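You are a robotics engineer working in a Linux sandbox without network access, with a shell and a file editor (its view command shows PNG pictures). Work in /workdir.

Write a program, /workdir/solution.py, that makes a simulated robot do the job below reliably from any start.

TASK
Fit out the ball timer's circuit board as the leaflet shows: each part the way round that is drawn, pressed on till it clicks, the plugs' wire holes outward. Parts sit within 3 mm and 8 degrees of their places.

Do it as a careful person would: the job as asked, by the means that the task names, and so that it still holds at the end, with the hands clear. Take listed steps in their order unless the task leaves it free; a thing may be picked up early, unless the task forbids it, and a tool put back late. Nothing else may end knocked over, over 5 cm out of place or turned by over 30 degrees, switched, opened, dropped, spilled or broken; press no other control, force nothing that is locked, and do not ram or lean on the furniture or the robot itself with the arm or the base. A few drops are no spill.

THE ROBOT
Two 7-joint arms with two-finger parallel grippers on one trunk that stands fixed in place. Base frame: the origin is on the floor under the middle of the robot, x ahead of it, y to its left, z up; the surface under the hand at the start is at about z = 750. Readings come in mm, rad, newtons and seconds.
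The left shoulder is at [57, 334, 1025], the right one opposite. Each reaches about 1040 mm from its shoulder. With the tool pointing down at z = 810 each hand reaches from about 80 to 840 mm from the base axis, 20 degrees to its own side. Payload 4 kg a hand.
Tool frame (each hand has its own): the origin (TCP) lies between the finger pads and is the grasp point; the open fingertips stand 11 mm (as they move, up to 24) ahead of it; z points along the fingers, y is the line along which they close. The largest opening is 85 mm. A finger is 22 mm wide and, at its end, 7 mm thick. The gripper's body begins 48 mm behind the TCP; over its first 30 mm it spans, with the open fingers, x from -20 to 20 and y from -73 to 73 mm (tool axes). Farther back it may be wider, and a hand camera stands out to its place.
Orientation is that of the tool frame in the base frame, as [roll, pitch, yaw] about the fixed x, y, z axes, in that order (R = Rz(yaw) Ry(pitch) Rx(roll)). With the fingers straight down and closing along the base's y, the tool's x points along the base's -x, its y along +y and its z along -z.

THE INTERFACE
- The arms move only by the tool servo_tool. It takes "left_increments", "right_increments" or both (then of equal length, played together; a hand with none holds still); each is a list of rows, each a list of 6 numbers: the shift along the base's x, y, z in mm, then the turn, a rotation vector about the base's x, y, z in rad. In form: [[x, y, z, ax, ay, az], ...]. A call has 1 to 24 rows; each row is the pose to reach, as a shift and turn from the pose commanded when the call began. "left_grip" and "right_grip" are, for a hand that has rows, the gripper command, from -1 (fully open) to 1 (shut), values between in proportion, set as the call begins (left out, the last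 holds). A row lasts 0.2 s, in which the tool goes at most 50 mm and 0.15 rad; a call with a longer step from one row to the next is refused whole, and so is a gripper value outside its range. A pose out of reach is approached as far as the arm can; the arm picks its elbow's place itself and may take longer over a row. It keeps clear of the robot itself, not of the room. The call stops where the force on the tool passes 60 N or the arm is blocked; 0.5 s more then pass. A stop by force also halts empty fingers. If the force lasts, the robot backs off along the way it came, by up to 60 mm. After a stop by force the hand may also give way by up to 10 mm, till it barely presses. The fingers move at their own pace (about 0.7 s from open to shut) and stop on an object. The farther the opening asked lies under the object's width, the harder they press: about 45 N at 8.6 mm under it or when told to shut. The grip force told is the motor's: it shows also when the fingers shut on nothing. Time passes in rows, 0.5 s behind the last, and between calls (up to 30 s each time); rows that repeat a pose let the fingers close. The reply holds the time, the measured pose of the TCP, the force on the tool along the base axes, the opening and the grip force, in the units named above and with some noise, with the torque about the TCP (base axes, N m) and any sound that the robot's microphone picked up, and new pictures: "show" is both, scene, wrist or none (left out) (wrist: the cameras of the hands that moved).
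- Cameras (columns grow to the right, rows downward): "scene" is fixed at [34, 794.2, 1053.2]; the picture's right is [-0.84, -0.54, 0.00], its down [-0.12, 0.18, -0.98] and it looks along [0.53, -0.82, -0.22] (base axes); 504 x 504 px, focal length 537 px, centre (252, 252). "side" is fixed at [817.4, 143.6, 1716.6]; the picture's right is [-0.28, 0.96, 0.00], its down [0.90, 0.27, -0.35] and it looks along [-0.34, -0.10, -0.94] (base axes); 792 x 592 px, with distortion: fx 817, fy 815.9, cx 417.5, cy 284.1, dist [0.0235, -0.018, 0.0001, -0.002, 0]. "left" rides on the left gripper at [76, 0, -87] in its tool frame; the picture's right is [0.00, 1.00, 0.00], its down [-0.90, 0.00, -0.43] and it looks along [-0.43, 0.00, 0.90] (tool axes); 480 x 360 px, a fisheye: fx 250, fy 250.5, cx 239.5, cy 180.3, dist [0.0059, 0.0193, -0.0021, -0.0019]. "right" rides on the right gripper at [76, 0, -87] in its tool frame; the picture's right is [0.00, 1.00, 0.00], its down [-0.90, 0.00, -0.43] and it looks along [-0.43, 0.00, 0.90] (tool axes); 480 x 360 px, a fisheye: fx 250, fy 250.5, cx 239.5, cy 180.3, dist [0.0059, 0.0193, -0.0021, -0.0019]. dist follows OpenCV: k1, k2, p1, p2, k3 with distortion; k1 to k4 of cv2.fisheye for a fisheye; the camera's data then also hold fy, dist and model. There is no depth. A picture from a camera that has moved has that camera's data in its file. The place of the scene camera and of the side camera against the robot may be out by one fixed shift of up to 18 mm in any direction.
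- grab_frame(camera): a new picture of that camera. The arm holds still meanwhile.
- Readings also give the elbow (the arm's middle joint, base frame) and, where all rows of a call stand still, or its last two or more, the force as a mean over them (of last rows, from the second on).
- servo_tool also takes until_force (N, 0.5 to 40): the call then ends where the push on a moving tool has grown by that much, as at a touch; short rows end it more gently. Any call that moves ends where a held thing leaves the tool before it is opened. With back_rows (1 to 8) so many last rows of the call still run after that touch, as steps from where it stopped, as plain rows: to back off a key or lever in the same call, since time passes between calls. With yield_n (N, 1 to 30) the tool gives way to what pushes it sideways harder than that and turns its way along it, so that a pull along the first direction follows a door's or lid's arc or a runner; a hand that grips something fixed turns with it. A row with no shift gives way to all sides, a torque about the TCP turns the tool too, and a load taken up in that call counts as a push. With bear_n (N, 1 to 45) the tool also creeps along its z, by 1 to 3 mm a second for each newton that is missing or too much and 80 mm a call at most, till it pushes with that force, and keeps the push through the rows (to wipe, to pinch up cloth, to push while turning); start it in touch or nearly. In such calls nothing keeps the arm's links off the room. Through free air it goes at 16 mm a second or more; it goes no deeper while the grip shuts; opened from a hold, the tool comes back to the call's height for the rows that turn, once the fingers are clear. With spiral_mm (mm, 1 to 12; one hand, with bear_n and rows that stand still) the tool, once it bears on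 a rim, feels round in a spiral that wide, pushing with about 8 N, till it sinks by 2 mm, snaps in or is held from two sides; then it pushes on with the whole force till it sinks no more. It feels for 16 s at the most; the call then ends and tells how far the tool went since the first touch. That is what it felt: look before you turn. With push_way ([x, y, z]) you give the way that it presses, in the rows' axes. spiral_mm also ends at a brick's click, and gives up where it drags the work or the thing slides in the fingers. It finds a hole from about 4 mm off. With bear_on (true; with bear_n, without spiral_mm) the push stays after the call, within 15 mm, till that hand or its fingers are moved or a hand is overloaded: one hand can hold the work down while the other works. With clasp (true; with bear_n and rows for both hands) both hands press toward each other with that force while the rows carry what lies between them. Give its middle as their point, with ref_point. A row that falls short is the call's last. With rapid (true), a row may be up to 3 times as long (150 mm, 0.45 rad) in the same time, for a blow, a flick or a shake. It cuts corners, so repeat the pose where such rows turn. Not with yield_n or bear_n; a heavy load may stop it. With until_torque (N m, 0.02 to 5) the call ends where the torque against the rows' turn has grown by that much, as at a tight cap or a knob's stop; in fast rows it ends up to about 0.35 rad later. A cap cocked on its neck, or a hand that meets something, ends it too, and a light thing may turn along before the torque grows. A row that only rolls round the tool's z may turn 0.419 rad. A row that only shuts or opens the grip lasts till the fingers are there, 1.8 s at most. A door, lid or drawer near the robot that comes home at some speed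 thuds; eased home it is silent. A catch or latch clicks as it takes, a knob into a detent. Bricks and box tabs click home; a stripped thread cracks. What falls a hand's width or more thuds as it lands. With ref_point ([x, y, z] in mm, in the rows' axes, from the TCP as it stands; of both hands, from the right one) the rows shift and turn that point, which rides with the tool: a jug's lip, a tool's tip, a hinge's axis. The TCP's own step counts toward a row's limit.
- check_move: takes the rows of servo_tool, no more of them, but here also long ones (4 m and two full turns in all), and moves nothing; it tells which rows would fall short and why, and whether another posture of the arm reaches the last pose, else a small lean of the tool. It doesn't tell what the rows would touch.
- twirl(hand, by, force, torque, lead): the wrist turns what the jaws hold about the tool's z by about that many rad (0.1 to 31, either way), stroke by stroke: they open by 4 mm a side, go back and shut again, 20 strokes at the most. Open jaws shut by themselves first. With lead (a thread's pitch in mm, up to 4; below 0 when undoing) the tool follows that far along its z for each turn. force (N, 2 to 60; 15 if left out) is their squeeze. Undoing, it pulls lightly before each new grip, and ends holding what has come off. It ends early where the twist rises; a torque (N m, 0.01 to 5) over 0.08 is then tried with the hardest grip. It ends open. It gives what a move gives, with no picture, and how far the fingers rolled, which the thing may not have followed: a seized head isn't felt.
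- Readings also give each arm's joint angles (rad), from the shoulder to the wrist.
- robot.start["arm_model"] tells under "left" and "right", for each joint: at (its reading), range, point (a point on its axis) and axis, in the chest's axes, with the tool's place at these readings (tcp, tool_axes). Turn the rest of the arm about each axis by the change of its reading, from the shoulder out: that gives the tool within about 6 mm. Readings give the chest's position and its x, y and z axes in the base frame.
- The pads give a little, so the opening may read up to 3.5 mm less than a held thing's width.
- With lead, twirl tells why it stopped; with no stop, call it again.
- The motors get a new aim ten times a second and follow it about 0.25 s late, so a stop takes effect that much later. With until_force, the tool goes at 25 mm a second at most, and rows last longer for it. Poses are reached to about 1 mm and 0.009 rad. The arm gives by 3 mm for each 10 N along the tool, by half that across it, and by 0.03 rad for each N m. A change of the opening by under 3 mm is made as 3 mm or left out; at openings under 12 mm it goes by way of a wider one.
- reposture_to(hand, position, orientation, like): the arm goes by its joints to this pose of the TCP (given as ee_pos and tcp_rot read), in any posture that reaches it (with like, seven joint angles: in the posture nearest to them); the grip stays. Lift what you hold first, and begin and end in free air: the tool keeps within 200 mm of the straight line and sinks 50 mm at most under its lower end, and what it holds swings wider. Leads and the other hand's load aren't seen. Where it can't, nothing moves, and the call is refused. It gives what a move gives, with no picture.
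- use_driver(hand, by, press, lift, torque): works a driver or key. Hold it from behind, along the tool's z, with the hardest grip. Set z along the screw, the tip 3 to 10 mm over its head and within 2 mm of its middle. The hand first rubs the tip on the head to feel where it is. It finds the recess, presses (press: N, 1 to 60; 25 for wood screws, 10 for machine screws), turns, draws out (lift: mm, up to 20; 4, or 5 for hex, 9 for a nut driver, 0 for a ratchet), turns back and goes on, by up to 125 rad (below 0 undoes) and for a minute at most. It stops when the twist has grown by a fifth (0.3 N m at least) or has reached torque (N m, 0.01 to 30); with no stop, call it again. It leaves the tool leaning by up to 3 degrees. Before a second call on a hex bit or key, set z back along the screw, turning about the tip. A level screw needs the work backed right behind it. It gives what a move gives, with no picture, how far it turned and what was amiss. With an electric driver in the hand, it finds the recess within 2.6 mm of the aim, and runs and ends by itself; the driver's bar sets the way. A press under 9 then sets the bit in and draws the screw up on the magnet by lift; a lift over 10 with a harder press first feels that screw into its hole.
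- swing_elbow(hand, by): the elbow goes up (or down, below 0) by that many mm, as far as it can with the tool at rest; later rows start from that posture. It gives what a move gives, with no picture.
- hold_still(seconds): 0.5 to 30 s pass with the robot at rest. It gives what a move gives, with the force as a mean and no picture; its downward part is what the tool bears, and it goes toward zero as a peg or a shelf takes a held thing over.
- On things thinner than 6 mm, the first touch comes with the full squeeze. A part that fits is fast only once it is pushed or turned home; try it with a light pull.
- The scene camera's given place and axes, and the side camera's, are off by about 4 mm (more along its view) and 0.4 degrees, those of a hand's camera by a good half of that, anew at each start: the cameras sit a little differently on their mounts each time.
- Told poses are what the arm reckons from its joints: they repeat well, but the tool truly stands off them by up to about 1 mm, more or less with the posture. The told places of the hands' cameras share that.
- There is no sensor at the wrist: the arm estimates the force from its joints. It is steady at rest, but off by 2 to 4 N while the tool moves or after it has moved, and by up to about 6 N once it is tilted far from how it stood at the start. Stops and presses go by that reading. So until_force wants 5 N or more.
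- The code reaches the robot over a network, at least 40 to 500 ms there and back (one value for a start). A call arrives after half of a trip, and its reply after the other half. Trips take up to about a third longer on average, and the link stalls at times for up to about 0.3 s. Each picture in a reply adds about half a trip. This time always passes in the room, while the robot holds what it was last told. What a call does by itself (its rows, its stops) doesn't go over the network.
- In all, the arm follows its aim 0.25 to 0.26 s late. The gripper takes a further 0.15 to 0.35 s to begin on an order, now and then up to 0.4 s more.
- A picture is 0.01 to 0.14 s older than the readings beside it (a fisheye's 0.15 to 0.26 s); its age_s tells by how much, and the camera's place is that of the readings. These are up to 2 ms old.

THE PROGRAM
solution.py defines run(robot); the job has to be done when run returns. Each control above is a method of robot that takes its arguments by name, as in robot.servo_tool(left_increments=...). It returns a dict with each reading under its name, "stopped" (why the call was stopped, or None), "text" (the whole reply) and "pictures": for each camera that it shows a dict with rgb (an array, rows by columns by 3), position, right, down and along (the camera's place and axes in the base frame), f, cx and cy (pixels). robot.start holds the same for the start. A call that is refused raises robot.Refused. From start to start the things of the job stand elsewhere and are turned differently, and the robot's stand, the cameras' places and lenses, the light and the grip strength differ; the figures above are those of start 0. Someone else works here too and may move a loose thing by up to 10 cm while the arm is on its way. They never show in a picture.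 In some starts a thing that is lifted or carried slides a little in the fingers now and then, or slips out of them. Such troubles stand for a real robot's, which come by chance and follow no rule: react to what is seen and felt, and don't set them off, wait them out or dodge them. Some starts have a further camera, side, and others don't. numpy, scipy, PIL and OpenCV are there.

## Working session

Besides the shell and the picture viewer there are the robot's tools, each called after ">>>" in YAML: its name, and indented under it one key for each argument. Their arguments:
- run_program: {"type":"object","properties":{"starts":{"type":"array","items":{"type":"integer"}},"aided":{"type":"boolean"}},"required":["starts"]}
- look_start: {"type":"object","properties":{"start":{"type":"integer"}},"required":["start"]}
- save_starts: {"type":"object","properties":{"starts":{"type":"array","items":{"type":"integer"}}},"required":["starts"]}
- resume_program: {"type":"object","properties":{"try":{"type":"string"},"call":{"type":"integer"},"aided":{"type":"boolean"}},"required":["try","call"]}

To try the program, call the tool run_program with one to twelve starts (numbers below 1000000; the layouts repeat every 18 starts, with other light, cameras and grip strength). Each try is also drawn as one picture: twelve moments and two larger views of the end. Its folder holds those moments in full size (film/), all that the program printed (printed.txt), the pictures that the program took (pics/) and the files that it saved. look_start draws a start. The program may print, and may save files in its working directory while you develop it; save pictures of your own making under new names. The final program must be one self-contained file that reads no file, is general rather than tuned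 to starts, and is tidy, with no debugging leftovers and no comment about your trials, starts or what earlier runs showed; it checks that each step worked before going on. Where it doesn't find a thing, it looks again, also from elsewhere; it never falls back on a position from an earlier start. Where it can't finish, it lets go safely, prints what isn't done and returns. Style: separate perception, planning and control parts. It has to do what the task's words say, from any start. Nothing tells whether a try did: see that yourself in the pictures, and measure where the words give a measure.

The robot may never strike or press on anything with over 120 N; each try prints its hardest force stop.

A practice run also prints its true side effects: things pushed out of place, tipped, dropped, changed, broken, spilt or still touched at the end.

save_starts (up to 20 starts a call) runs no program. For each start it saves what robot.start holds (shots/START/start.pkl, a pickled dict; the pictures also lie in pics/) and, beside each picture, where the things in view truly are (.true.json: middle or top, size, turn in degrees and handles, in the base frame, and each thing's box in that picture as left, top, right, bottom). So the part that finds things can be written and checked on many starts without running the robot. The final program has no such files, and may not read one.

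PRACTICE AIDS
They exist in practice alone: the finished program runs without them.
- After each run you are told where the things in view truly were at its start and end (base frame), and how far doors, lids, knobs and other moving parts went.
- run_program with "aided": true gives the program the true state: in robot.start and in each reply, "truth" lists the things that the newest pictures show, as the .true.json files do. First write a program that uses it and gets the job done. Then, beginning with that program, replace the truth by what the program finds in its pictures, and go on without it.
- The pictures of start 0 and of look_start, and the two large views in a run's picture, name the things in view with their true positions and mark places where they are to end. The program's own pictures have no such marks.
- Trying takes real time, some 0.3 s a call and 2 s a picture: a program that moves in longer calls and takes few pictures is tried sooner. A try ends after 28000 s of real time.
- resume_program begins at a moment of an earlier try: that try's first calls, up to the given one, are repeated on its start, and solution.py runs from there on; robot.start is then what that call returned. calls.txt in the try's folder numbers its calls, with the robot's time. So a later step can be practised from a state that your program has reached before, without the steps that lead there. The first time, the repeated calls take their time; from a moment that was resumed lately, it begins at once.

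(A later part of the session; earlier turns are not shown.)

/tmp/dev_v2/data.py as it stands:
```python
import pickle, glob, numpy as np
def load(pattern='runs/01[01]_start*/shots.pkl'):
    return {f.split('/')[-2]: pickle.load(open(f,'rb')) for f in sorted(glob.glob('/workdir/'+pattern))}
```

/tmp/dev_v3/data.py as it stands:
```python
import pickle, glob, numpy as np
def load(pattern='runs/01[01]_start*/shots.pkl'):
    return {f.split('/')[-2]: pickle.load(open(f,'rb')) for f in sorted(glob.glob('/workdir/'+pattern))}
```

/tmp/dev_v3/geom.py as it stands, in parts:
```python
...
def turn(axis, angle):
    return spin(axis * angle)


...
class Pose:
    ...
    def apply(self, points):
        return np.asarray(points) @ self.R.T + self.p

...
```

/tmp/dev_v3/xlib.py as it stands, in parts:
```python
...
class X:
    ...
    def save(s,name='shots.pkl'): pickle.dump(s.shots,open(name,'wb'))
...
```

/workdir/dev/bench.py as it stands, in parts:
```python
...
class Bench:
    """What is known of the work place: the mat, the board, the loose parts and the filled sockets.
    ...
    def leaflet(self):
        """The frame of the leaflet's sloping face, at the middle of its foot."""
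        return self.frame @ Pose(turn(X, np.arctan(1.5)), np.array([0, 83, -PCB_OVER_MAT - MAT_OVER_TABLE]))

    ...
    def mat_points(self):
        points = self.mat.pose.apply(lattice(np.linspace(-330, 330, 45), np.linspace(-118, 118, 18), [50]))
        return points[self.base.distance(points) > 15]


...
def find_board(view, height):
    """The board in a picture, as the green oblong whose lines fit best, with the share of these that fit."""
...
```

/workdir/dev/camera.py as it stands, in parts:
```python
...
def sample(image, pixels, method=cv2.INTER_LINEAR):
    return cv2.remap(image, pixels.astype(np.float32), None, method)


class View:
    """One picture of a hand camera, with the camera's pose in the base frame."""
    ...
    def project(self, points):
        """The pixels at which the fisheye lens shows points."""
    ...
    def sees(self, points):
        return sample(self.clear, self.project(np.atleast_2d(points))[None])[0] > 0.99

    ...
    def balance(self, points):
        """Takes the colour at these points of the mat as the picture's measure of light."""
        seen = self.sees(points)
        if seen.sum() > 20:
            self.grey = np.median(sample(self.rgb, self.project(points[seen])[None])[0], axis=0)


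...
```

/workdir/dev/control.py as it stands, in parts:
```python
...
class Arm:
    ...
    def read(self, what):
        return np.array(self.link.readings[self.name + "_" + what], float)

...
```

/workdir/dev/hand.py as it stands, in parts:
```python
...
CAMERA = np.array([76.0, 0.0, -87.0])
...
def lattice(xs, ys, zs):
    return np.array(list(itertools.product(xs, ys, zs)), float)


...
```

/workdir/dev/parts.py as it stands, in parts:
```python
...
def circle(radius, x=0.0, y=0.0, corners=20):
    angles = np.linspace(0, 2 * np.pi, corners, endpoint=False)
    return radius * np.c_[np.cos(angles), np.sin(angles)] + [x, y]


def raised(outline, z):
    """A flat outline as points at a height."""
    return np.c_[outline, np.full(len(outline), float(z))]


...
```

View /workdir/runs/026_start1012/film.png

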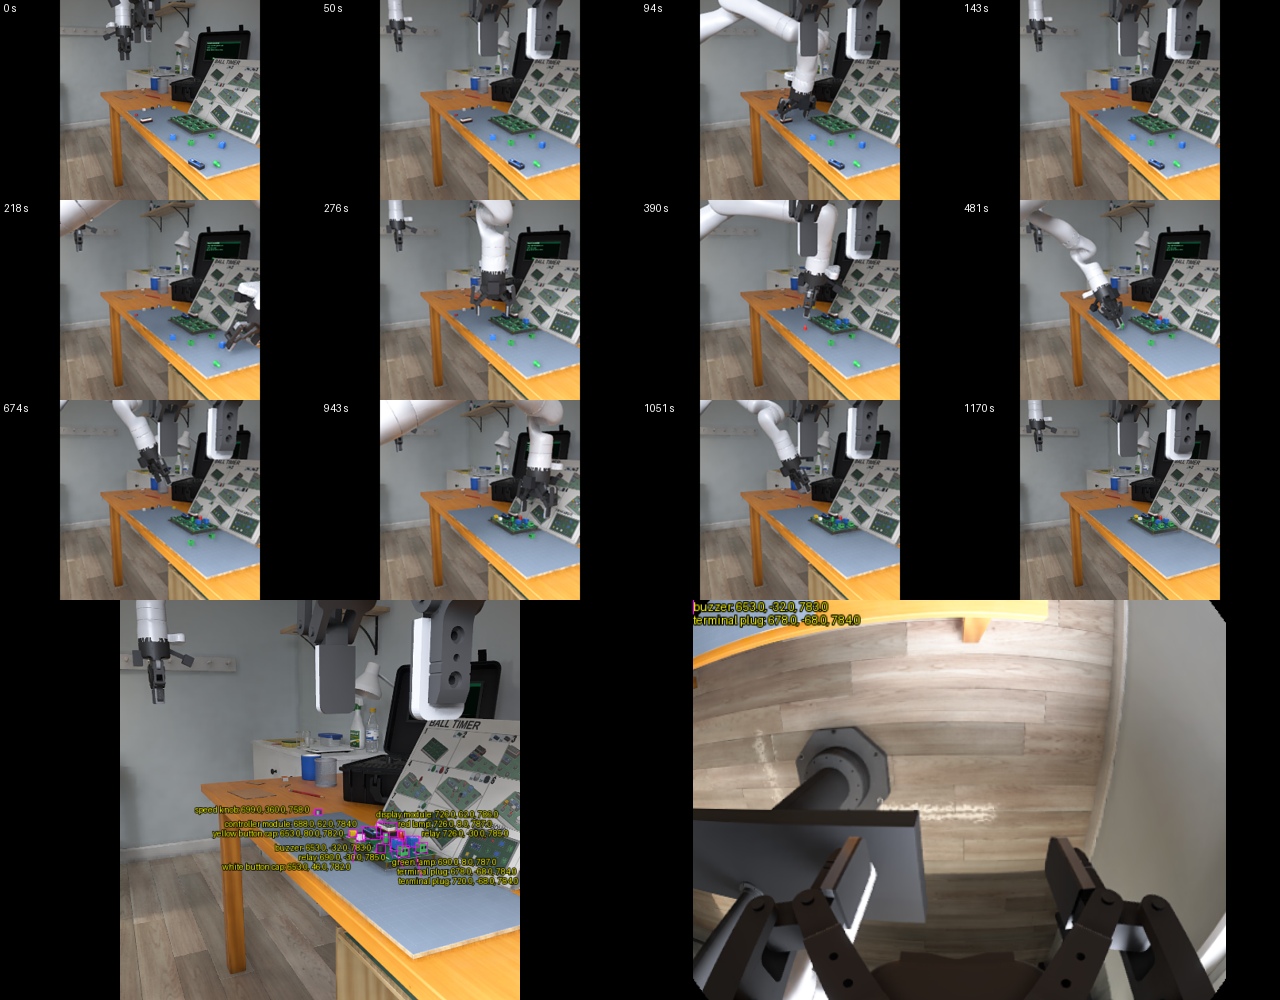

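```bash
cd /workdir; cat runs/026_start1012/pics/031_left.json; echo; head -60 runs/026_start1012/calls.txt | cut -c1-200; cat /tmp/c1.py; cat /tmp/d3.py; cat dev/log.py; cat dev/hand.py
```

```text
{"position": [620.9, 69.9, 1051.1], "right": [0.0029, -1.0, -0.0011], "down": [-0.9999, -0.003, 0.0148], "along": [-0.0148, 0.001, -0.9999], "f": 250.0, "cx": 239.5, "cy": 180.3, "fy": 250.5, "dist": [0.0059, 0.0193, -0.0021, -0.0019], "model": "fisheye", "age_s": 0.206}
1 4.8 s servo_tool
2 9.6 s servo_tool
3 10.7 s servo_tool
4 11.7 s servo_tool
5 15.9 s reposture_to
6 20.7 s servo_tool
7 25.6 s servo_tool
8 26.6 s servo_tool
9 26.7 s grab_frame
10 31.0 s servo_tool
11 31.1 s grab_frame
12 35.2 s servo_tool
13 35.4 s grab_frame
14 40.1 s servo_tool
15 41.1 s servo_tool
16 44.8 s reposture_to
17 45.0 s grab_frame
18 49.9 s servo_tool
19 54.6 s servo_tool
20 54.7 s grab_frame
21 56.9 s servo_tool
22 57.0 s grab_frame
23 59.5 s servo_tool
24 59.6 s grab_frame
25 65.4 s servo_tool
26 66.4 s servo_tool
27 66.5 s grab_frame
28 69.1 s servo_tool
29 70.3 s servo_tool
30 70.4 s grab_frame
31 87.9 s servo_tool
32 88.9 s servo_tool
33 89.0 s grab_frame
34 92.4 s servo_tool
35 93.6 s servo_tool
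36 93.7 s grab_frame
37 105.1 s servo_tool
38 106.1 s servo_tool
39 106.2 s grab_frame
40 107.6 s servo_tool
41 109.6 s servo_tool
42 111.6 s servo_tool
43 113.5 s servo_tool
44 115.1 s servo_tool
45 120.0 s servo_tool
46 121.0 s servo_tool
47 121.1 s grab_frame
48 122.8 s servo_tool
49 123.8 s servo_tool
50 126.7 s servo_tool
51 128.3 s servo_tool
52 129.9 s servo_tool
53 131.5 s servo_tool
54 133.1 s servo_tool
55 134.3 s servo_tool
56 135.9 s servo_tool
57 140.8 s servo_tool
58 142.8 s servo_tool
59 147.7 s servo_tool
60 149.1 s servo_tool
import sys; sys.path.insert(0,'/workdir/dev')
from lib import *
for f in sorted(sum([glob.glob('/workdir/runs/'+a+'/shots.pkl') for a in sys.argv[1:]],[])):
    S=pickle.load(open(f,'rb')); n=[k for k,s in enumerate(S) if s['tag']=='survey'][0]
    S=[s for s in S if s['tag'] in ('find','','survey')][:7]; TB=true_board(S); M=mounts(S); t0=time.time()
    s=[s for s in S if s['tag'] in('find','')][-1]
    B,sh=find_board(view_of(s,M[s['hand']].place),774); print(f.split('/')[-2][4:],round(sh,2),end=' ')
    bench=Bench(B); V=[view_of(s,M[s['hand']].place) for s in S if s['tag']=='survey']
    for w in V: bench.prepare(w)
    B,sh=fit_board(B,V,[],4); bench=Bench(B); print(B.p-TB.p,round(sh,2),end=' ')
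    bench.update(V,bench.PARTS_AREA); P=bench.loose
    T={tuple(t['centre']):K[t['name']] for s in S if s['tag']=='survey' for t in s['truth'] if t['name'] in K}
    ok=[];bad=[]
    for p in P:
        m=[c for c,k in T.items() if k is p.kind and np.linalg.norm(p.pose.p-c)<8]
        if m: ok.append(f'{p.kind.name[:3]}{p.quality:.2f}') if p.quality<.45 else 0; T.pop(m[0])
        else: bad.append(f'{p.kind.name[:5]}{p.quality:.2f}')
    print(f'{time.time()-t0:.0f}s weak',*ok,'FALSE',*bad,'MISSED',[(k.name,c) for c,k in T.items()],flush=True)
import sys; sys.path.insert(0,'/workdir/dev')
from lib import *
rng=np.random.default_rng(0)
def cases(f):
    S=pickle.load(open(f'/workdir/runs/{f}/shots.pkl','rb'))
    seen=set()
    for k in range(1,len(S)):
        if S[k]['tag']=='inspect' and S[k].get('update') and S[k]['update'][0]==2 and S[k]['truth']:
            n=k+1
            while n<len(S) and S[n]['tag']=='inspect' and not S[n].get('update') and not (n+1<len(S) and S[n+1].get('update')): n+=1
            B=bench_of(S[k]); V=views_of(S[k-1:n],B)
            for t in S[k]['truth']:
                kind=K.get(t['name']); c=np.array(t['centre'],float)
                if not kind or any(np.linalg.norm(B.seat(x).p-c)<5 for x in B.filled): continue
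                if not all(np.linalg.norm(v.camera.p-c)<175 and v.sees(c+raised(circle(10,corners=6),0)).all() for v in V[:2]): continue
                key=(t['name'],tuple(c),t['tilt'])
                if key in seen: continue
                seen.add(key)
                yield k,B,V,kind,t,c,B.base.distance(np.r_[c[:2],760])<0
if __name__=='__main__':
  mode=sys.argv[1]
  for f in sys.argv[2:]:
    for k,B,V,kind,t,c,on in cases(f):
        odd=t['tilt']>3 and not (kind.name.endswith('lamp') and not on)
        if mode=='odd' and not (on or odd or kind is KNOB): continue
        if mode not in ('odd','all') and mode not in kind.name: continue
        out=[]
        for n in sorted({2,len(V)}):
            p=identify(kind,V[:n],c+rng.normal(0,1.5,3),B)
            tilt=np.degrees(angle_between(p.pose.R[:,2],Z)); e=np.linalg.norm(p.pose.p-c)
            out.append(f"n{n} q{p.quality:.2f} m{min(p.margin,99):.0f} t{tilt:.0f} e{e:.1f}"+(' !!' if abs(tilt-t['tilt'])>12 or e>3 else ''))
        print(f[-2:],k,f'{kind.name[:7]:7}','B' if on else '-',f"t{t['tilt']}",'|',' | '.join(out),flush=True)


import pickle, time, traceback
np.set_printoptions(suppress=True, precision=1, linewidth=200)
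SHOTS, TAG, LOG, JOB, LAST, PLAN = [], [''], open('log.txt', 'w'), [None], [None], [None]
NAMES = {'display module': DISPLAY, 'controller module': CONTROLLER, 'relay': RELAY, 'red lamp': RED_LAMP, 'green lamp': GREEN_LAMP,
         'buzzer': BUZZER, 'speed knob': KNOB, 'yellow button cap': YELLOW_CAP, 'white button cap': WHITE_CAP, 'terminal plug': PLUG}
def V(v): return '[' + ' '.join(f'{x:.1f}' if abs(x) < 50 else f'{x:.0f}' for x in v) + ']'
def L(*a):
    print(f"{JOB[0].arms[0].link.readings['t']:.0f}" if JOB[0] else '', *[V(x) if isinstance(x, np.ndarray) else x for x in a], file=LOG, flush=True)
def _err(kind, pose):
    T = [t for t in LAST[0] or [] if NAMES.get(t['name']) is kind]
    tilt = np.degrees(angle_between(pose.R[:, 2], Z))
    if not T: return f'tilt {tilt:.0f} at {V(pose.p)}'
    t = min(T, key=lambda t: np.linalg.norm(pose.p - t['centre'])); per = 360 / kind.ways
    dy = 0 if kind.round or t['tilt'] > 45 else (np.degrees(np.arctan2(pose.R[1, 0], pose.R[0, 0])) - t['yaw'] + per / 2) % per - per / 2
    return f"err {V(pose.p - t['centre'])} t{tilt:.0f}/{t['tilt']} y{dy:.0f}"
def _wrap(owner, name, after, before=None):
    raw = owner[name] if isinstance(owner, dict) else getattr(owner, name)
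    def f(*a, **k):
        if before: before(*a, **k)
        r = raw(*a, **k); after(r, *a, **k); return r
    owner.__setitem__(name, f) if isinstance(owner, dict) else setattr(owner, name, f)
CALLS = [0]
def _call(r, self, tool, **a):
    CALLS[0] += 1
    LAST[0] = r.get('truth') or LAST[0]
    if tool == 'grab_frame':
        pic = dict(r['pictures'][a['camera']]); b = JOB[0].bench
        pic.update(hand=a['camera'], tag=TAG[0], truth=r.get('truth'), call=CALLS[0], board=b and (b.board.R, b.board.p), frame=b and (b.frame.R, b.frame.p),
            filled=b and [SOCKETS.index(s) for s in b.filled], place=[x for x in JOB[0].arms if x.name == a['camera']][0].mount.place,
            read={k: v for k, v in self.readings.items() if k not in ('pictures', 'truth', 'arm_model', 'text')})
        SHOTS.append(pic)
    else:
        heard = [l for l in r['text'].splitlines() if 'heard' in l and l != 'heard: snap']
        if (r['stopped'] and 'as much as was asked' not in r['stopped']) or heard:
            L('   STOP', f'c{CALLS[0]}', tool, (r['stopped'] or '')[:130], *heard)
def _lean(R): return np.degrees(np.arctan2(R[2, 0], -R[2, 2]))
def _plan(p, self):
    if not p: return L('  PLAN NONE', f'c{CALLS[0]}', _lies(self.kind))
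    a, b = p.source @ p.grip.pose, p.target @ p.grip.pose; PLAN[0] = p
    L(f"  plan c{CALLS[0]} {'L' if p.arm.side > 0 else 'R'} {'seat' if p.seats else 'RESCUE' if self.style is TIGHT else 'stage'} lean {_lean(a.R):.0f}>{_lean(b.R):.0f} w{p.grip.width:.0f}+{p.opening - p.grip.width:.0f} cost {p.cost:.1f} cover {pad_cover(self.kind, p.grip.pose, p.grip.width):.2f}")
def _tag(t): return lambda *a, **k: TAG.__setitem__(0, t)
def _still(r, part, view):
    m = best_place([Patch(view, part.pose.p, part.kind, 9)], part.pose.R, grid(part.pose.p, 6, 0.25))
    L(f"   pick #{len(SHOTS) - 1} {r} q {m.share:.2f} moved", (m.pose.p - part.pose.p)[:2])
    SHOTS[-1].update(kind=part.kind.name, expect=(part.pose.R, part.pose.p))
def _slide(r, part, view):
    L(f"   seat #{len(SHOTS) - 1} slide", r @ view.tool.R, *(['was', _err(part.kind, part.pose)] if LAST[0] else []))
    SHOTS[-1].update(kind=part.kind.name, expect=(part.pose.R, part.pose.p))
def _board(r, board, views, *a):
    T = [t for t in LAST[0] or [] if t['name'] == 'timer circuit board']
    L(f"   board {r[1]:.2f} yaw {np.degrees(np.arctan2(r[0].R[1, 0], r[0].R[0, 0])):.1f}", 'err' if T else 'at', r[0].p - ([*T[0]['centre'][:2], 774] if T else 0))
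PRESS = []
def _bear(r, self, force):
    T = [t for t in LAST[0] or [] if t['name'] in NAMES]
    t = min(T, key=lambda t: np.linalg.norm(self.pose.p - t['centre'])) if T else None
    PRESS.append((r, self.read('wrist_force'), t and t['tilt']))
def _home(r, self, goal, forces, *a):
    base = goal.p[2] - (6 if forces[0] == 6 else 3)
    L('   home' if forces[0] == 6 else '   TOP', f'c{CALLS[0]}', r[0], 'z', np.array([p[0] for p in PRESS]) - base, 'Fz', ' '.join(f'{p[1][2]:.0f}' for p in PRESS),
      'side %.0f' % max(np.hypot(*p[1][:2]) for p in PRESS), 'tilt', max(p[2] or 0 for p in PRESS), 'xy', (self.pose.p - goal.p)[:2], 'rot %.1f' % np.degrees(np.linalg.norm(rotvec(self.pose.R @ goal.R.T)))); PRESS.clear()
def _list(r, self, views, area, fallen=()):
    SHOTS[-1].update(update=(len(views), np.array(area)))
    if len(views) > 3 or fallen: L('  loose', f'#{len(SHOTS) - 1}', *[f'{p.kind.name[:5]}{p.quality:.2f}' + (V(self.board.inverse().apply(p.pose.p)) if self.on_board(p.pose.p) else '') for p in self.loose if len(views) > 3 or self.on_board(p.pose.p)])
def _lies(kind):
    B = JOB[0].bench
    T = [t for t in LAST[0] or [] if NAMES.get(t['name']) is kind and all(np.linalg.norm(B.seat(s).p - t['centre']) > 6 for s in B.filled)]
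    return 'LIES ' + ' '.join(V(B.board.inverse().apply(t['centre'])) + f"t{t['tilt']}" for t in T)
G = globals()
_wrap(Link, 'call', _call)
_wrap(Handling, 'next_transfer', _plan)
_wrap(G, 'identify', lambda p, kind, views, *a: L(f"  ident #{len(SHOTS) - 1} n{len(views)} q {p.quality:.2f} m {p.margin:.0f}", _err(kind, p.pose)))
_wrap(G, 'still_there', _still)
_wrap(G, 'slide_in_hand', _slide)
_wrap(G, 'fit_board', _board)
_wrap(Bench, 'update', _list)
_wrap(Job, 'fit', lambda r, self, s: s in self.bench.filled or L('FAILED', s.label), lambda self, s: s in self.bench.filled or L('==', s.label))
_wrap(Job, 'survey', lambda *a: 0, _tag('survey'))
_wrap(Job, 'search', lambda r, self, kind, *a: L('  searched', _lies(kind)), lambda *a: L('  SEARCH'))
_wrap(Job, 'inspect', lambda r, self, part, *a: r or L('  NOT THERE', self.bench.board.inverse().apply(part.pose.p), f'{part.quality:.2f}', _lies(part.kind)), _tag('inspect'))
_wrap(Job, 'pick', lambda r, self, arm, *a: r or L('   PICK FAILED', f'gap {arm.gap:.1f}'), _tag('pick'))
_wrap(Job, 'offer', lambda r, self, arm, *a: r != MISSED or L('   SEAT FAILED', f'gap {arm.gap:.1f}'), _tag('seat'))
_wrap(Job, 'let_go', lambda *a: 0, lambda self, arm, *a: arm.load is None and L('   DROPPED at', arm.pose.p))
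_wrap(Job, 'go', lambda r, self, arm, goal, **k: r or L('   GO FAILED', arm.name, goal.p, arm.pose.p))
_wrap(Arm, 'touch_down', lambda r, self, goal, beyond: (beyond == 8 or r is not None and not beyond) and L('   touch', r if r is None else round(r, 1), f'gap {self.gap:.1f}'))
def _empty(r, views, kind, seat):
    P = [Patch(view, seat.p, kind, 5) for view in nearest_views(views, seat.p)]
    CHECK.append(f"{kind.name[:3]} {best_place(P, seat.R, grid(seat.p, 2, 0.5, (X, Y, Z))).share:.2f}" if P else 'unseen')
CHECK = []
_wrap(G, 'shows_empty', _empty)
_wrap(Job, 'check_board', lambda *a: (L('CHECK', *CHECK), CHECK.clear()), _tag('check'))
_wrap(Arm, 'bear', _bear)
_wrap(Arm, 'press', _home)
_wrap(Job, '__init__', lambda r, self, robot: JOB.__setitem__(0, self))
_fit_all = Job.fit_all
def _safe(self):
    try: _fit_all(self)
    except Exception: L(traceback.format_exc()[-1500:]); raise
Job.fit_all = _safe
_run = run
def run(robot):
    t0 = time.time()
    try: _run(robot)
    except Exception: print(traceback.format_exc()[-1500:])
    L('end real', round(time.time() - t0), 'pics', len(SHOTS), *[x.mount.place for x in JOB[0].arms])
    pickle.dump(SHOTS, open('shots.pkl', 'wb'))
DOWN = np.diag([-1.0, 1.0, -1.0])
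CAMERA = np.array([76.0, 0.0, -87.0])
SIGHT = unit(np.array([-0.33, 0.0, 0.94]))
OPEN = 85.0
PAD_HALF = 11.0


def tip_reach(gap):
    """How far the fingertips stand ahead of the TCP at an opening."""
    return np.sqrt(57.15 ** 2 - (gap / 2 - 4.9) ** 2) - 33.3


def aimed(heading, lean):
    """Tool orientation with the camera's side toward `heading` and the fingers leaning that way."""
    return turn(Z, heading + np.pi) @ turn(Y, lean) @ DOWN


def lattice(xs, ys, zs):
    return np.array(list(itertools.product(xs, ys, zs)), float)


@functools.lru_cache(maxsize=256)
def finger_points(gap):
    """Points on both fingers, in the tool frame."""
    one = np.vstack([lattice(np.linspace(-11, 11, 7), (0, 3.5, 7), (0, -5, -11, -18, -26)),
                     lattice((-8, -3, 3, 8), (10, 13), (-4, -11, -18, -26))]) + [0, gap / 2, tip_reach(gap)]
    return np.vstack([one, one * [1, -1, 1]])


@functools.lru_cache(maxsize=256)
def body_points(gap):
    """Points on the linkage, the gripper's body, the camera and the wrist, in the tool frame."""
    knuckle, joint = np.array([0, 68, -72]), np.array([0, gap / 2 + 27, tip_reach(gap) - 47])
    spine = [joint + (knuckle - joint) * k for k in np.linspace(0, 1, 5)]
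    spine += [[0, gap / 2 + y, tip_reach(gap) + z] for y, z in ((0, -36), (13, -36), (20, -42))]
    linkage = (np.array(spine)[:, None] + lattice((-18, -6, 6, 18), [0], [0])).reshape(-1, 3)
    round_ = np.linspace(0, 2 * np.pi, 18, endpoint=False)
    rings = [np.c_[r * np.cos(round_), r * np.sin(round_), np.full(18, z)]
             for r, z in ((38, -100), (38, -115), (38, -130), (40, -160), (44, -220), (50, -310))]
    across = (-15, -5, 5, 15)
    return np.vstack([linkage, linkage * [1, -1, 1], *rings,
                      lattice((-56, -44, -32), across, (-82, -95, -108, -120)),
                      *[lattice([x], across, [z]) for x, z in ((62, -94), (76, -87), (90, -81), (99, -104))],
                      lattice((60, 80), np.linspace(-48, 48, 7), (-142, -168))])


def hand_pieces(gap):
    """Convex pieces of the gripper that hide the room from its camera, in the tool frame."""
    tip, inner = tip_reach(gap), gap / 2
    pad = lattice((-11, 11), (inner, inner + 7), (tip, tip - 38))
    back = lattice((-9, 9), (inner + 7, inner + 14), (tip - 6, tip - 38))
    link = np.vstack([lattice((-19, 19), (inner + 2, inner + 32), (tip - 34, tip - 50)),
                      lattice((-19, 19), (6, 74), [-76])])
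    palm = lattice((-37, 0, 37), (-40, 0, 40), (-68, -100))
    return [palm] + [piece * [1, side, 1] for piece in (pad, back, link) for side in (1, -1)]


def hand_points(gap):
    return np.vstack([finger_points(gap), body_points(gap)])
```

```bash
cd /workdir; cat > /tmp/picviews.py <<'E'
import sys; sys.path.insert(0,'/workdir/dev')
from lib import *
import json
from PIL import Image
CR=np.array([[0,1,0],[-0.9,0,-0.43],[-0.43,0,0.9]]).T; CR/=np.linalg.norm(CR,axis=0)
def pic_view(f,gap=85.):
    d=json.load(open(f[:-4]+'.json')); d['rgb']=np.array(Image.open(f).convert('RGB'))
    R=np.array([d['right'],d['down'],d['along']]).T@CR.T
    return View(d,Pose(R,np.array(d['position'])-R@CAMERA),gap)
def pic_files(run): return [f for f in sorted(glob.glob(f'/workdir/runs/{run}/pics/*.png')) if ('left' in f or 'right' in f) and '/000_' not in f]
E
cat > /tmp/k1.py <<'E'
exec(open('/tmp/picviews.py').read())
P=np.array([699,360,758.])
tiles=[]
for f in pic_files('026_start1012'):
    v=pic_view(f)
    if v.sees(P)[0]:
        d=np.linalg.norm(v.camera.p-P)
        if d<340:
            u=v.project(P); h=int(250*30/d)
            c=cv2.getRectSubPix(v.rgb,(2*h,2*h),tuple(map(float,u)))
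            c=cv2.resize(c,(240,240),interpolation=cv2.INTER_CUBIC).clip(0,255).astype(np.uint8)
            cv2.putText(c,f'{f[-13:-4]} {d:.0f}',(2,14),0,.45,(0,0,255),1); tiles.append(c)
print(len(tiles))
tiles=tiles[:20]
while len(tiles)%5: tiles.append(tiles[0]*0)
Image.fromarray(np.vstack([np.hstack(tiles[k:k+5]) for k in range(0,len(tiles),5)])).save('/tmp/v.png')
E
python3 /tmp/k1.py
```

```text
24
```

View /tmp/v.png

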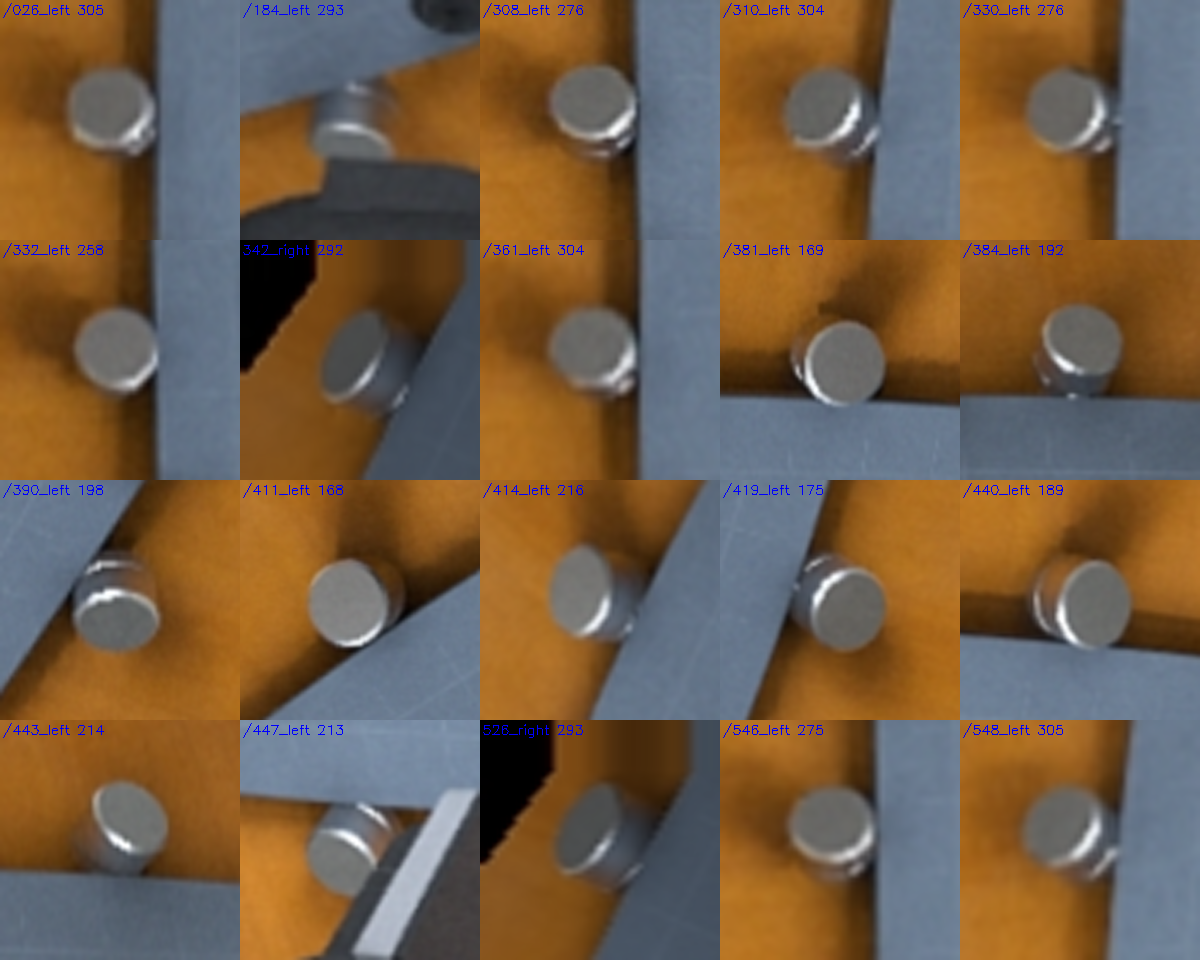

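```bash
cd /workdir; cat dev/outline.py; cat dev/data.py; ls runs | tr '\n' ' '; ls shots | tr '\n' ' '; ls shots/4 shots/4/pics
```

```text
ACROSS = np.arange(-8, 9) / 4
LINE = (1 - (ACROSS / 0.8) ** 2) * np.exp(-(ACROSS / 0.8) ** 2 / 2)
LINE = (LINE - LINE.mean()) / 3
STEP = -ACROSS * np.exp(-ACROSS ** 2 / 2) / 3.5


def dashes(corners, spacing, closed=True):
    """Points along a polygon's sides, each with the side's direction."""
    found = []
    for a, b in zip(corners, np.roll(corners, -1, axis=0) if closed else corners[1:]):
        count = max(int(np.linalg.norm(b - a) / spacing), 1)
        found += [np.r_[a + (b - a) * (k + 1) / (count + 1), unit(b - a)] for k in range(count)]
    return np.array(found)


def nudged(pose, by):
    """A pose after a shift and a turn (six numbers) along and about its own axes."""
    return pose @ Pose(spin(by[3:]), by[:3])


def trace(view, layers, pose, reach):
    """For the points of outlines: the way across them in the picture, and how far off and how clearly it shows them."""
    steps = np.arange(-6 * reach - 16, 6 * reach + 17) / 4
    across, response = [], []
    for image, kernel, outline in layers:
        at, on = (view.project(pose.apply(outline[:, :3] + ahead * outline[:, 3:])) for ahead in (0, 0.1))
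        across.append(unit((on - at)[:, ::-1] * [-1, 1]))
        profiles = sample(image, at[:, None] + steps[:, None] * across[-1][:, None], cv2.INTER_CUBIC)
        response.append(np.lib.stride_tricks.sliding_window_view(profiles, len(kernel), axis=1) @ kernel)
    across, response, steps = np.vstack(across), np.vstack(response), steps[8:-8]
    offsets = lattice(*[np.arange(-reach, reach + 0.5)] * 2, [0])[:, :2] @ across.T
    columns = np.round((offsets - steps[0]) * 4).astype(int)
    votes = np.clip(response, 0, 0.3)[np.arange(len(across)), columns].sum(axis=1)
    response[np.abs(steps - offsets[votes.argmax()][:, None]) > 2] = 0
    return across, steps[response.argmax(axis=1)], response.max(axis=1)


def fit_outline(pose, pictures, spread, reach):
    """Shifts and turns a pose, about as far as `spread` allows, till its outlines lie on lines or steps.

    `pictures` holds each view with its layers, (image, kernel, outline). Also gives the share of points that agree."""
    total, share = np.zeros(6), 0.0
    for width in (reach, 3, 2, 1):
        slopes, offsets, found = [], [], []
        for view, layers in pictures:
            across, offset, strength = trace(view, layers, pose, width)
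            points = np.vstack([outline[:, :3] for _, _, outline in layers])
            moved = np.array([view.project(nudged(pose, by).apply(points)) for by in 1e-4 * np.eye(7, 6)])
            slopes.append(((moved[:6] - moved[6]) * across).sum(axis=-1).T * 1e4 * spread)
            offsets.append(offset)
            found.append(strength > 0.08)
        slopes, offsets, found = np.vstack(slopes), np.hstack(offsets), np.hstack(found)
        weights = found * 1.0
        for _ in range(5):
            step = np.linalg.solve(slopes.T * weights @ slopes + np.eye(6), slopes.T * weights @ offsets - total)
            misses = offsets - slopes @ step
            weights = found / (1 + (misses / 0.5) ** 2)
        pose, total, share = nudged(pose, step * spread), total + step, np.mean(found & (np.abs(misses) < 1))
    return pose, share


PAD_EDGES = [([11, 6.4, -4], [11, 6.4, -8], 0.7), ([10.3, 1.5, -0.5], [10.3, 6, -0.5], 0.4),
             ([-6, 0, 1.7], [6, 0, 1.7], 1.0), ([-10.6, 0, -30], [-10.6, 0, -5], 1.5)]


def find_mount(view):
    """The camera's place on the tool that puts the open fingers where they show, and the share of edges that fit."""
    tip = np.array([0, view.gap / 2, tip_reach(view.gap)])
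    one = np.vstack([dashes(tip + [a, b], spacing, closed=False) for a, b, spacing in PAD_EDGES])
    outline = np.vstack([one, one * [1, -1, 1, -1, 1, -1]])
    pictures = [(view, [(view.rgb.mean(axis=-1) / 100, STEP, outline)])]
    spread = np.array([4, 4, 4, 0.0001, 0.0001, 0.0001])
    guesses = [view.tool.shifted(view.camera.R[:, 2] * depth) for depth in range(-8, 9, 2)]
    fitted, share = max((fit_outline(guess, pictures, spread, 12) for guess in guesses), key=lambda fit: fit[1])
    return fitted.inverse().apply(view.camera.p), share


class Mount:
    """Where a hand camera truly sits, as learnt from the pictures that show the open fingers most clearly."""

    def __init__(self):
        self.fits = []

    def learn(self, view):
        if view.gap > OPEN - 1:
            self.fits.append(find_mount(view))

    @property
    def place(self):
        best = max((share for _, share in self.fits), default=0)
        clear = [place for place, share in self.fits if share > max(best - 0.12, 0.6)]
        return np.median(clear or [CAMERA], axis=0)


SOCKET_LINES = np.vstack([dashes(raised(socket.outline + [socket.x, socket.y], 0), 2.5) for socket in SOCKETS])
PCB_EDGE = dashes(raised(oblong(*PCB_SIZE), -0.8), 2.5)


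def in_sight(view, pose, outline, blocks):
    """Which points of an outline show in a picture, hidden neither by the hand nor by a block."""
    points = pose.apply(outline[:, :3])
    toward = view.camera.p - points
    rays = points + np.arange(1, 45, 3)[:, None, None] * toward / toward[:, 2:]
    return view.sees(points) & np.all([block.distance(rays).min(axis=0) > 0.5 for block in blocks], axis=0)


def fit_board(board, views, blocks, rise):
    """The board's pose by its edge and the white lines round its sockets, and the share of these that were seen.

    `rise` tells how far its height may be off."""
    pictures = []
    for view in views:
        toward = board.inverse().apply(view.camera.p) - SOCKET_LINES[:, :3]
        lines = SOCKET_LINES[(toward * np.cross(SOCKET_LINES[:, 3:], Z)).sum(axis=1) > -0.35 * toward[:, 2]]
        lines, edge = (outline[in_sight(view, board, outline, blocks)] for outline in (lines, PCB_EDGE))
        red, green, _ = np.moveaxis(view.rgb / view.grey, -1, 0)
        if len(lines) > 25 and len(edge) > 0:
            pictures.append((view, [(red, LINE, lines), (1.5 * (green - red), STEP, edge)]))
    if not pictures:
        return board, 0.0
    spread = np.array([5, 5, rise, 0.0001, 0.0001, 0.03])
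    guesses = [nudged(board, [x, y, 0, 0, 0, yaw]) for x, y, yaw in lattice((0, -4, 4), (0, -4, 4), (0, -0.04, 0.04))]
    best, _ = max((fit_outline(guess, pictures, spread, 4) for guess in guesses), key=lambda fit: fit[1])
    return fit_outline(best, pictures, spread, 2)
import pickle, glob, numpy as np
def load(pattern='runs/01[01]_start*/shots.pkl'):
    return {f.split('/')[-2]: pickle.load(open(f,'rb')) for f in sorted(glob.glob('/workdir/'+pattern))}
002_start0 003_start0 004_start0 005_start0 006_start0 007_start8 008_start0 009_start0 010_start19 010_start26 011_start20 011_start21 011_start23 011_start24 011_start25 011_start30 011_start32 011_start33 012_start0 012_start1 013_start22 013_start39 014_start38 014_start41 014_start44 014_start48 015_start44 016_start44 017_start44 018_start44 019_start44 020_start44 021_start27 021_start28 022_start42 022_start43 022_start47 022_start52 023_start49 023_start50 023_start51 023_start53 024_start54 024_start55 024_start57 024_start58 025_start56 025_start59 025_start62 025_start63 025_start64 025_start66 025_start69 025_start71 026_start1008 026_start1009 026_start1010 026_start1011 026_start1012 026_start1013 026_start1014 026_start1015 026_start1016 0 1 10 11 12 13 14 15 16 17 2 3 4 5 6 7 8 9 shots/4:
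pics
start.pkl

shots/4/pics:
000_left.json
000_left.png
000_left.true.json
000_right.json
000_right.png
000_right.true.json
000_scene.json
000_scene.png
000_scene.true.json
000_side.json
000_side.png
000_side.true.json
```

```bash
cd /workdir; cat > /tmp/k2.py <<'E'
exec(open('/tmp/picviews.py').read())
tiles=[]
runs=sorted(glob.glob('/workdir/runs/026_*'))+sorted(glob.glob('/workdir/runs/02[45]_*'))[:7]
for r in runs:
    fs=[f for f in pic_files(r.split('/')[-1]) if 'left' in f]
    im=np.array(Image.open(fs[1]).convert('RGB')); im=cv2.resize(im,(320,240),interpolation=cv2.INTER_AREA)
    cv2.putText(im,r[-9:],(2,14),0,.45,(255,0,0),1); tiles.append(im)
Image.fromarray(np.vstack([np.hstack(tiles[k:k+4]) for k in range(0,16,4)])).save('/tmp/v2.png')
E
python3 /tmp/k2.py
```

```text
(no output)
```

View /tmp/v2.png

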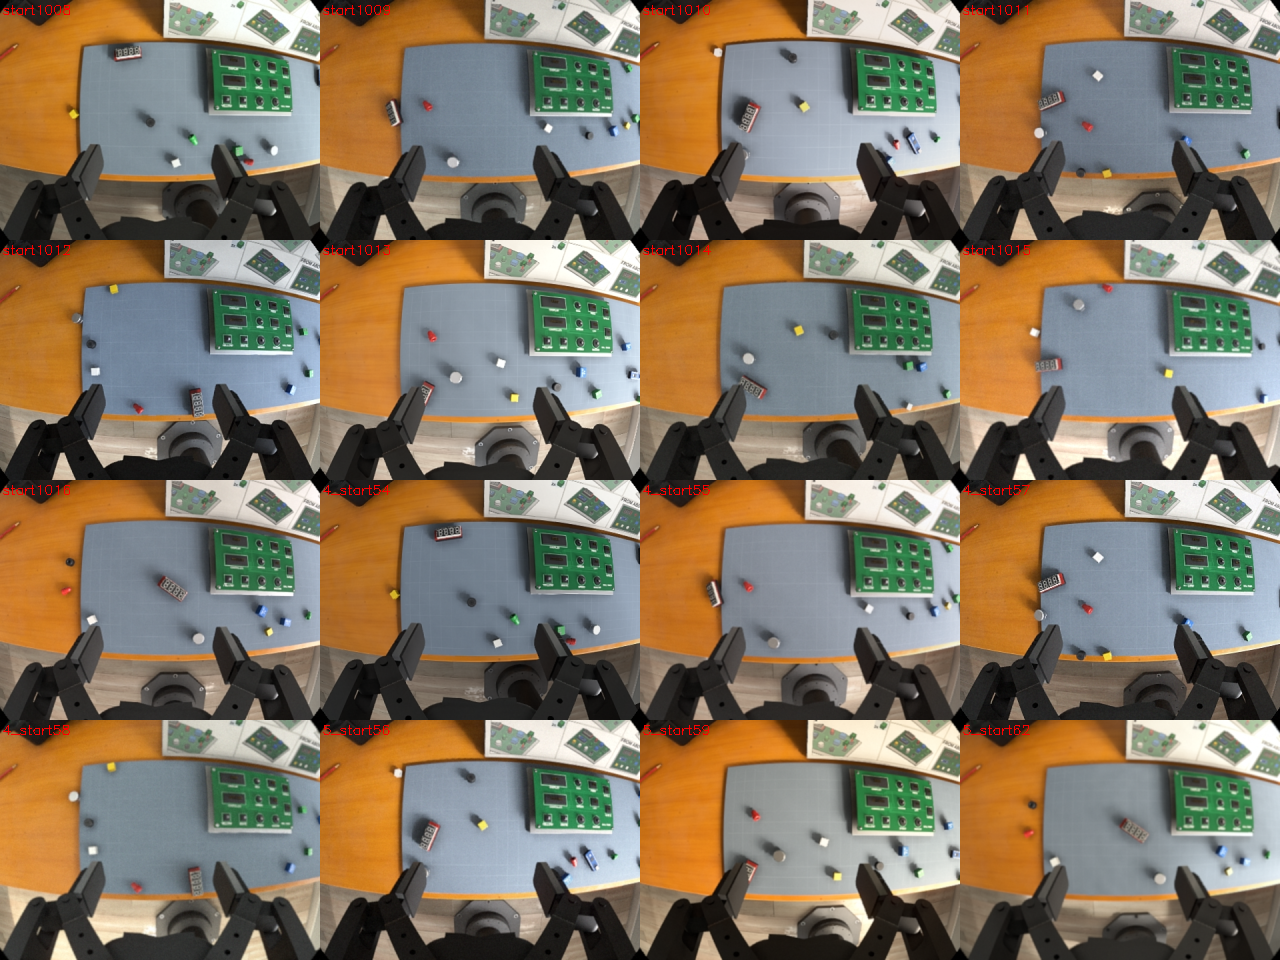

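```bash
cd /workdir; cat > /tmp/k3.py <<'E'
exec(open('/tmp/picviews.py').read())
import json
# truth positions by layout
TR={}
for n in range(18):
    T={}
    for f in glob.glob(f'/workdir/shots/{n}/pics/*.true.json'):
        d=json.load(open(f)); d=d if isinstance(d,list) else d.get('things') or list(d.values())[0]
        for t in d: T[t['name']]=t
    TR[n]=T
pickle.dump(TR,open('/tmp/TR.pkl','wb'))
seen=set()
def col(v,P,r):
    pts=P+raised(np.vstack([circle(r,corners=12),circle(r/2,corners=6)]),0)
    if not v.sees(pts).all(): return None
    return np.median(sample(v.rgb,v.project(pts)[None])[0],axis=0)
def ab(c,g):
    l=np.log(c/g+.1); return f'{l[0]-l[1]-.08:5.2f} {l[2]-l[1]+.07:5.2f} {l.max():5.2f}'
for r in sorted(glob.glob('/workdir/runs/0[12]*'),key=lambda r:int(r.split('start')[1])%18):
    n=int(r.split('start')[1])
    if n in seen or r.split('/')[-1][:3]<'013': continue
    seen.add(n); T=TR[n%18]
    c=T['timer circuit board']['centre']; B=Bench(Pose(turn(Z,-np.pi/2),np.array([c[0],c[1],774.])))
    V=[pic_view(f) for f in pic_files(r.split('/')[-1])[:9]]
    for v in V: v.balance(B.mat_points())
    out=[]
    for name,h,rad in (('speed knob',8.5,5),('white button cap',5.5,3),('buzzer',6,4)):
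        if name not in T: out.append('-'*17); continue
        P=np.array(T[name]['centre'],float)+[0,0,h]
        W=[v for v in sorted(V,key=lambda v:np.linalg.norm(v.camera.p-P)) if col(v,P,rad) is not None]
        out.append(ab(col(W[0],P,rad),W[0].grey) if W else '-'*17)
    o=[]
    for side in (V[1],V[5]):
        pts=B.leaflet.apply(lattice(np.linspace(-120,120,40),np.linspace(20,90,12),[0])); pts=pts[side.sees(pts)]
        if len(pts)<20: o.append('-'); continue
        C=sample(side.rgb,side.project(pts)[None])[0]; C=C[C.sum(1)>np.percentile(C.sum(1),60)]
        o.append(ab(np.median(C,axis=0),side.grey))
    g=V[5].grey
    print(f'{n:4} L{n%18:2} mat {g.round()} {np.log(g[0]/g[1]):5.2f} {np.log(g[2]/g[1]):5.2f} |',' | '.join(out),'| paper',o[1],flush=True)
E
python3 /tmp/k3.py
```

```text
  54 L 0 mat [114. 127. 140.] -0.11  0.10 |  0.02 -0.02  0.73 |  0.02 -0.04  0.70 | -0.00  0.02 -0.67 | paper  0.03 -0.05  0.76
1008 L 0 mat [135. 149. 158.] -0.10  0.05 |  0.02  0.02  0.54 |  0.02  0.02  0.54 | -0.02  0.01 -0.63 | paper  0.00  0.01  0.67
1009 L 1 mat [121. 137. 151.] -0.12  0.10 |  0.04 -0.02  0.54 |  0.04 -0.04  0.81 | -0.01  0.01 -0.63 | paper  0.05 -0.05  0.68
  55 L 1 mat [144. 151. 162.] -0.05  0.07 |  0.02 -0.04  0.08 | -0.03  0.01  0.43 | -0.01  0.02 -0.62 | paper -0.02 -0.02  0.60
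  38 L 2 mat [161. 172. 185.] -0.07  0.07 |  0.01 -0.01  0.20 | -0.01 -0.03  0.58 | -0.01  0.02 -0.70 | paper -0.02  0.00  0.52
  56 L 2 mat [162. 176. 192.] -0.08  0.09 |  0.01 -0.01  0.16 | -0.00 -0.02  0.42 | -0.02  0.02 -0.80 | paper  0.02 -0.04  0.50
1010 L 2 mat [165. 175. 187.] -0.06  0.07 |  0.00 -0.01  0.15 |  0.01 -0.03  0.47 | -0.02  0.03 -0.81 | paper  0.00 -0.02  0.45Traceback (most recent call last):
  File "/tmp/k3.py", line 23, in <module>
    c=T['timer circuit board']['centre']; B=Bench(Pose(turn(Z,-np.pi/2),np.array([c[0],c[1],774.])))
      ~^^^^^^^^^^^^^^^^^^^^^^^
KeyError: 'timer circuit board'
```

```bash
cd /workdir; python3 - <<'E'
import re
s=open('/tmp/k3.py').read()
s=s.replace("    c=T['timer circuit board']['centre']; B=Bench(Pose(turn(Z,-np.pi/2),np.array([c[0],c[1],774.])))\n    V=[pic_view(f) for f in pic_files(r.split('/')[-1])[:9]]\n",
"    V=[pic_view(f) for f in pic_files(r.split('/')[-1])[:9]]\n    if len(V)<7: continue\n    B=Bench(find_board(V[0],774)[0])\n")
open('/tmp/k3.py','w').write(s)
E
python3 /tmp/k3.py
```

```text
  54 L 0 mat [114. 126. 140.] -0.10  0.10 | -0.01 -0.02  0.70 |  0.00 -0.04  0.67 | -0.01  0.02 -0.67 | paper  0.02 -0.04  0.76
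1008 L 0 mat [135. 149. 157.] -0.10  0.05 | -0.00  0.03  0.53 | -0.00  0.03  0.53 | -0.02  0.02 -0.64 | paper  0.00  0.01  0.67
1009 L 1 mat [122. 137. 151.] -0.11  0.10 |  0.03 -0.01  0.54 |  0.03 -0.05  0.81 | -0.01  0.01 -0.62 | paper  0.04 -0.05  0.68
  55 L 1 mat [143. 151. 161.] -0.05  0.07 |  0.02 -0.04  0.09 | -0.03  0.01  0.43 | -0.01  0.01 -0.62 | paper -0.02 -0.02  0.61
  38 L 2 mat [160. 172. 185.] -0.07  0.07 |  0.01 -0.02  0.21 | -0.01 -0.03  0.58 | -0.01  0.02 -0.69 | paper -0.01  0.00  0.53
  56 L 2 mat [161. 174. 189.] -0.07  0.09 |  0.01 -0.01  0.16 | -0.00 -0.02  0.42 | -0.03  0.02 -0.80 | paper  0.01 -0.04  0.50
1010 L 2 mat [165. 174. 187.] -0.05  0.08 |  0.00 -0.01  0.15 |  0.01 -0.03  0.47 | -0.02  0.02 -0.80 | paper -0.00 -0.03  0.45
  39 L 3 mat [149. 154. 169.] -0.03  0.09 |  0.01 -0.01  0.50 |  0.01 -0.05  0.62 |  0.00  0.00  0.32 | paper  0.02 -0.05  0.57
  57 L 3 mat [141. 155. 172.] -0.09  0.10 |  0.03 -0.03 -0.03 |  0.01 -0.03  0.62 | -0.00  0.01 -0.46 | paper  0.02 -0.03  0.61
1011 L 3 mat [120. 132. 145.] -0.10  0.10 |  0.04 -0.02  0.43 |  0.03 -0.06  0.75 |  0.12 -0.11 -0.26 | paper  0.04 -0.05  0.72
  22 L 4 mat [142. 154. 164.] -0.08  0.07 |  0.01 -0.03  0.46 |  0.00 -0.01  0.59 | -0.01  0.00 -0.51 | paper  0.02 -0.03  0.61
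1012 L 4 mat [116. 135. 156.] -0.15  0.15 |  0.07 -0.08  0.05 |  0.04 -0.05  0.73 | -0.01  0.01 -0.67 | paper  0.04 -0.06  0.61
  58 L 4 mat [123. 138. 146.] -0.11  0.06 |  0.02 -0.03  0.58 |  0.02 -0.01  0.67 |  0.01  0.02 -0.40 | paper  0.03 -0.04  0.63
  59 L 5 mat [161. 165. 163.] -0.03 -0.01 |  0.02 -0.03 -0.09 | -0.04  0.03  0.29 | -0.00  0.01 -0.14 | paper -0.01 -0.02  0.52
  41 L 5 mat [143. 152. 150.] -0.06 -0.02 |  0.02 -0.03  0.17 | -0.00 -0.00  0.49 |  0.01  0.01 -0.23 | paper -0.01  0.01  0.62
1013 L 5 mat [148. 160. 172.] -0.08  0.07 |  0.01 -0.01  0.37 |  0.01 -0.04  0.45 |  0.01  0.00 -0.19 | paper -0.01 -0.02  0.60
1014 L 6 mat [124. 137. 146.] -0.10  0.07 |  0.02 -0.02  0.40 |  0.05 -0.02  0.73 | -0.01  0.01 -0.58 | paper  0.02 -0.04  0.68
  42 L 6 mat [109. 131. 149.] -0.19  0.13 |  0.05 -0.03  0.25 |  0.05 -0.06  0.84 | -0.02  0.02 -0.74 | paper  0.05 -0.05  0.77
  43 L 7 mat [149. 160. 172.] -0.07  0.07 |  0.01 -0.03  0.23 |  0.00 -0.03  0.63 |  0.00 -0.00 -0.04 | paper -0.01 -0.02  0.59
1015 L 7 mat [142. 157. 173.] -0.10  0.10 |  0.02 -0.03  0.20 |  0.02 -0.04  0.66 |  0.00  0.03  0.06 | paper  0.02 -0.05  0.60
  62 L 8 mat [138. 146. 150.] -0.06  0.03 | -0.04  0.04  0.63 | -0.01 -0.02  0.58 |  0.08 -0.09 -0.59 | paper -0.03  0.00  0.67
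1016 L 8 mat [126. 137. 149.] -0.09  0.09 | -0.00 -0.02  0.76 |  0.03 -0.05  0.69 |  0.03  0.02 -0.74 | paper  0.04 -0.04  0.66
  63 L 9 mat [144. 150. 156.] -0.04  0.04 |  0.03 -0.05  0.00 | -0.04  0.01  0.40 | -0.02  0.02 -0.75 | paper -0.03 -0.03  0.63
  27 L 9 mat [134. 141. 150.] -0.05  0.06 |  0.02 -0.03 -0.09 |  0.01 -0.02  0.72 | -0.01  0.02 -0.83 | paper -0.00 -0.03  0.66
  28 L10 mat [156. 164. 166.] -0.05  0.01 |  0.01 -0.04  0.09 | -0.01 -0.01  0.61 |  0.00  0.01 -0.68 | paper -0.03  0.02  0.55
  64 L10 mat [148. 144. 140.]  0.03 -0.03 |  0.02 -0.03  0.34 | -0.04 -0.03  0.60 |  0.01  0.05 -0.65 | paper -0.10  0.06  0.63
  47 L11 mat [136. 150. 165.] -0.10  0.10 |  0.02 -0.02  0.43 |  0.01 -0.02  0.52 |  0.00  0.02 -0.53 | paper  0.01 -0.03  0.60
  66 L12 mat [130. 143. 155.] -0.10  0.08 |  0.03 -0.04  0.50 |  0.01 -0.04  0.68 | -0.00 -0.00 -0.50 | paper  0.02 -0.04  0.59
  48 L12 mat [156. 165. 175.] -0.06  0.06 | -0.01  0.01  0.49 | -0.03  0.03  0.51 | -0.01  0.02 -0.43 | paper -0.01 -0.03  0.50
  49 L13 mat [118. 131. 143.] -0.10  0.09 |  0.02 -0.03  0.28 |  0.02 -0.04  0.68 | -0.01  0.01 -0.25 | paper  0.01 -0.02  0.70
  50 L14 mat [138. 148. 154.] -0.07  0.04 |  0.00 -0.02  0.23 |  0.01 -0.03  0.62 | -0.02  0.01 -0.75 | paper  0.00 -0.01  0.65
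  51 L15 mat [191. 200. 203.] -0.05  0.01 | -0.00 -0.03 -0.04 | -0.04  0.03  0.27 | -0.01  0.02 -0.51 | paper -0.04  0.04  0.36
  69 L15 mat [175. 188. 188.] -0.08 -0.00 | -0.01  0.03  0.57 | -0.01  0.05  0.50 |  0.01  0.02 -0.36 | paper  0.00 -0.02  0.44
  52 L16 mat [121. 126. 136.] -0.04  0.07 |  0.00 -0.04  0.22 | -0.05  0.01  0.68 | -0.01  0.02 -0.64 | paper  0.02 -0.05  0.79
  71 L17 mat [154. 165. 177.] -0.07  0.07 |  0.01 -0.01  0.58 | -0.00 -0.00  0.53 | -0.00  0.01 -0.66 | paper  0.00 -0.03  0.49
  53 L17 mat [118. 128. 138.] -0.08  0.07 |  0.02 -0.01  0.56 |  0.02 -0.05  0.76 |  0.02 -0.00 -0.48 | paper  0.03 -0.06  0.70
```

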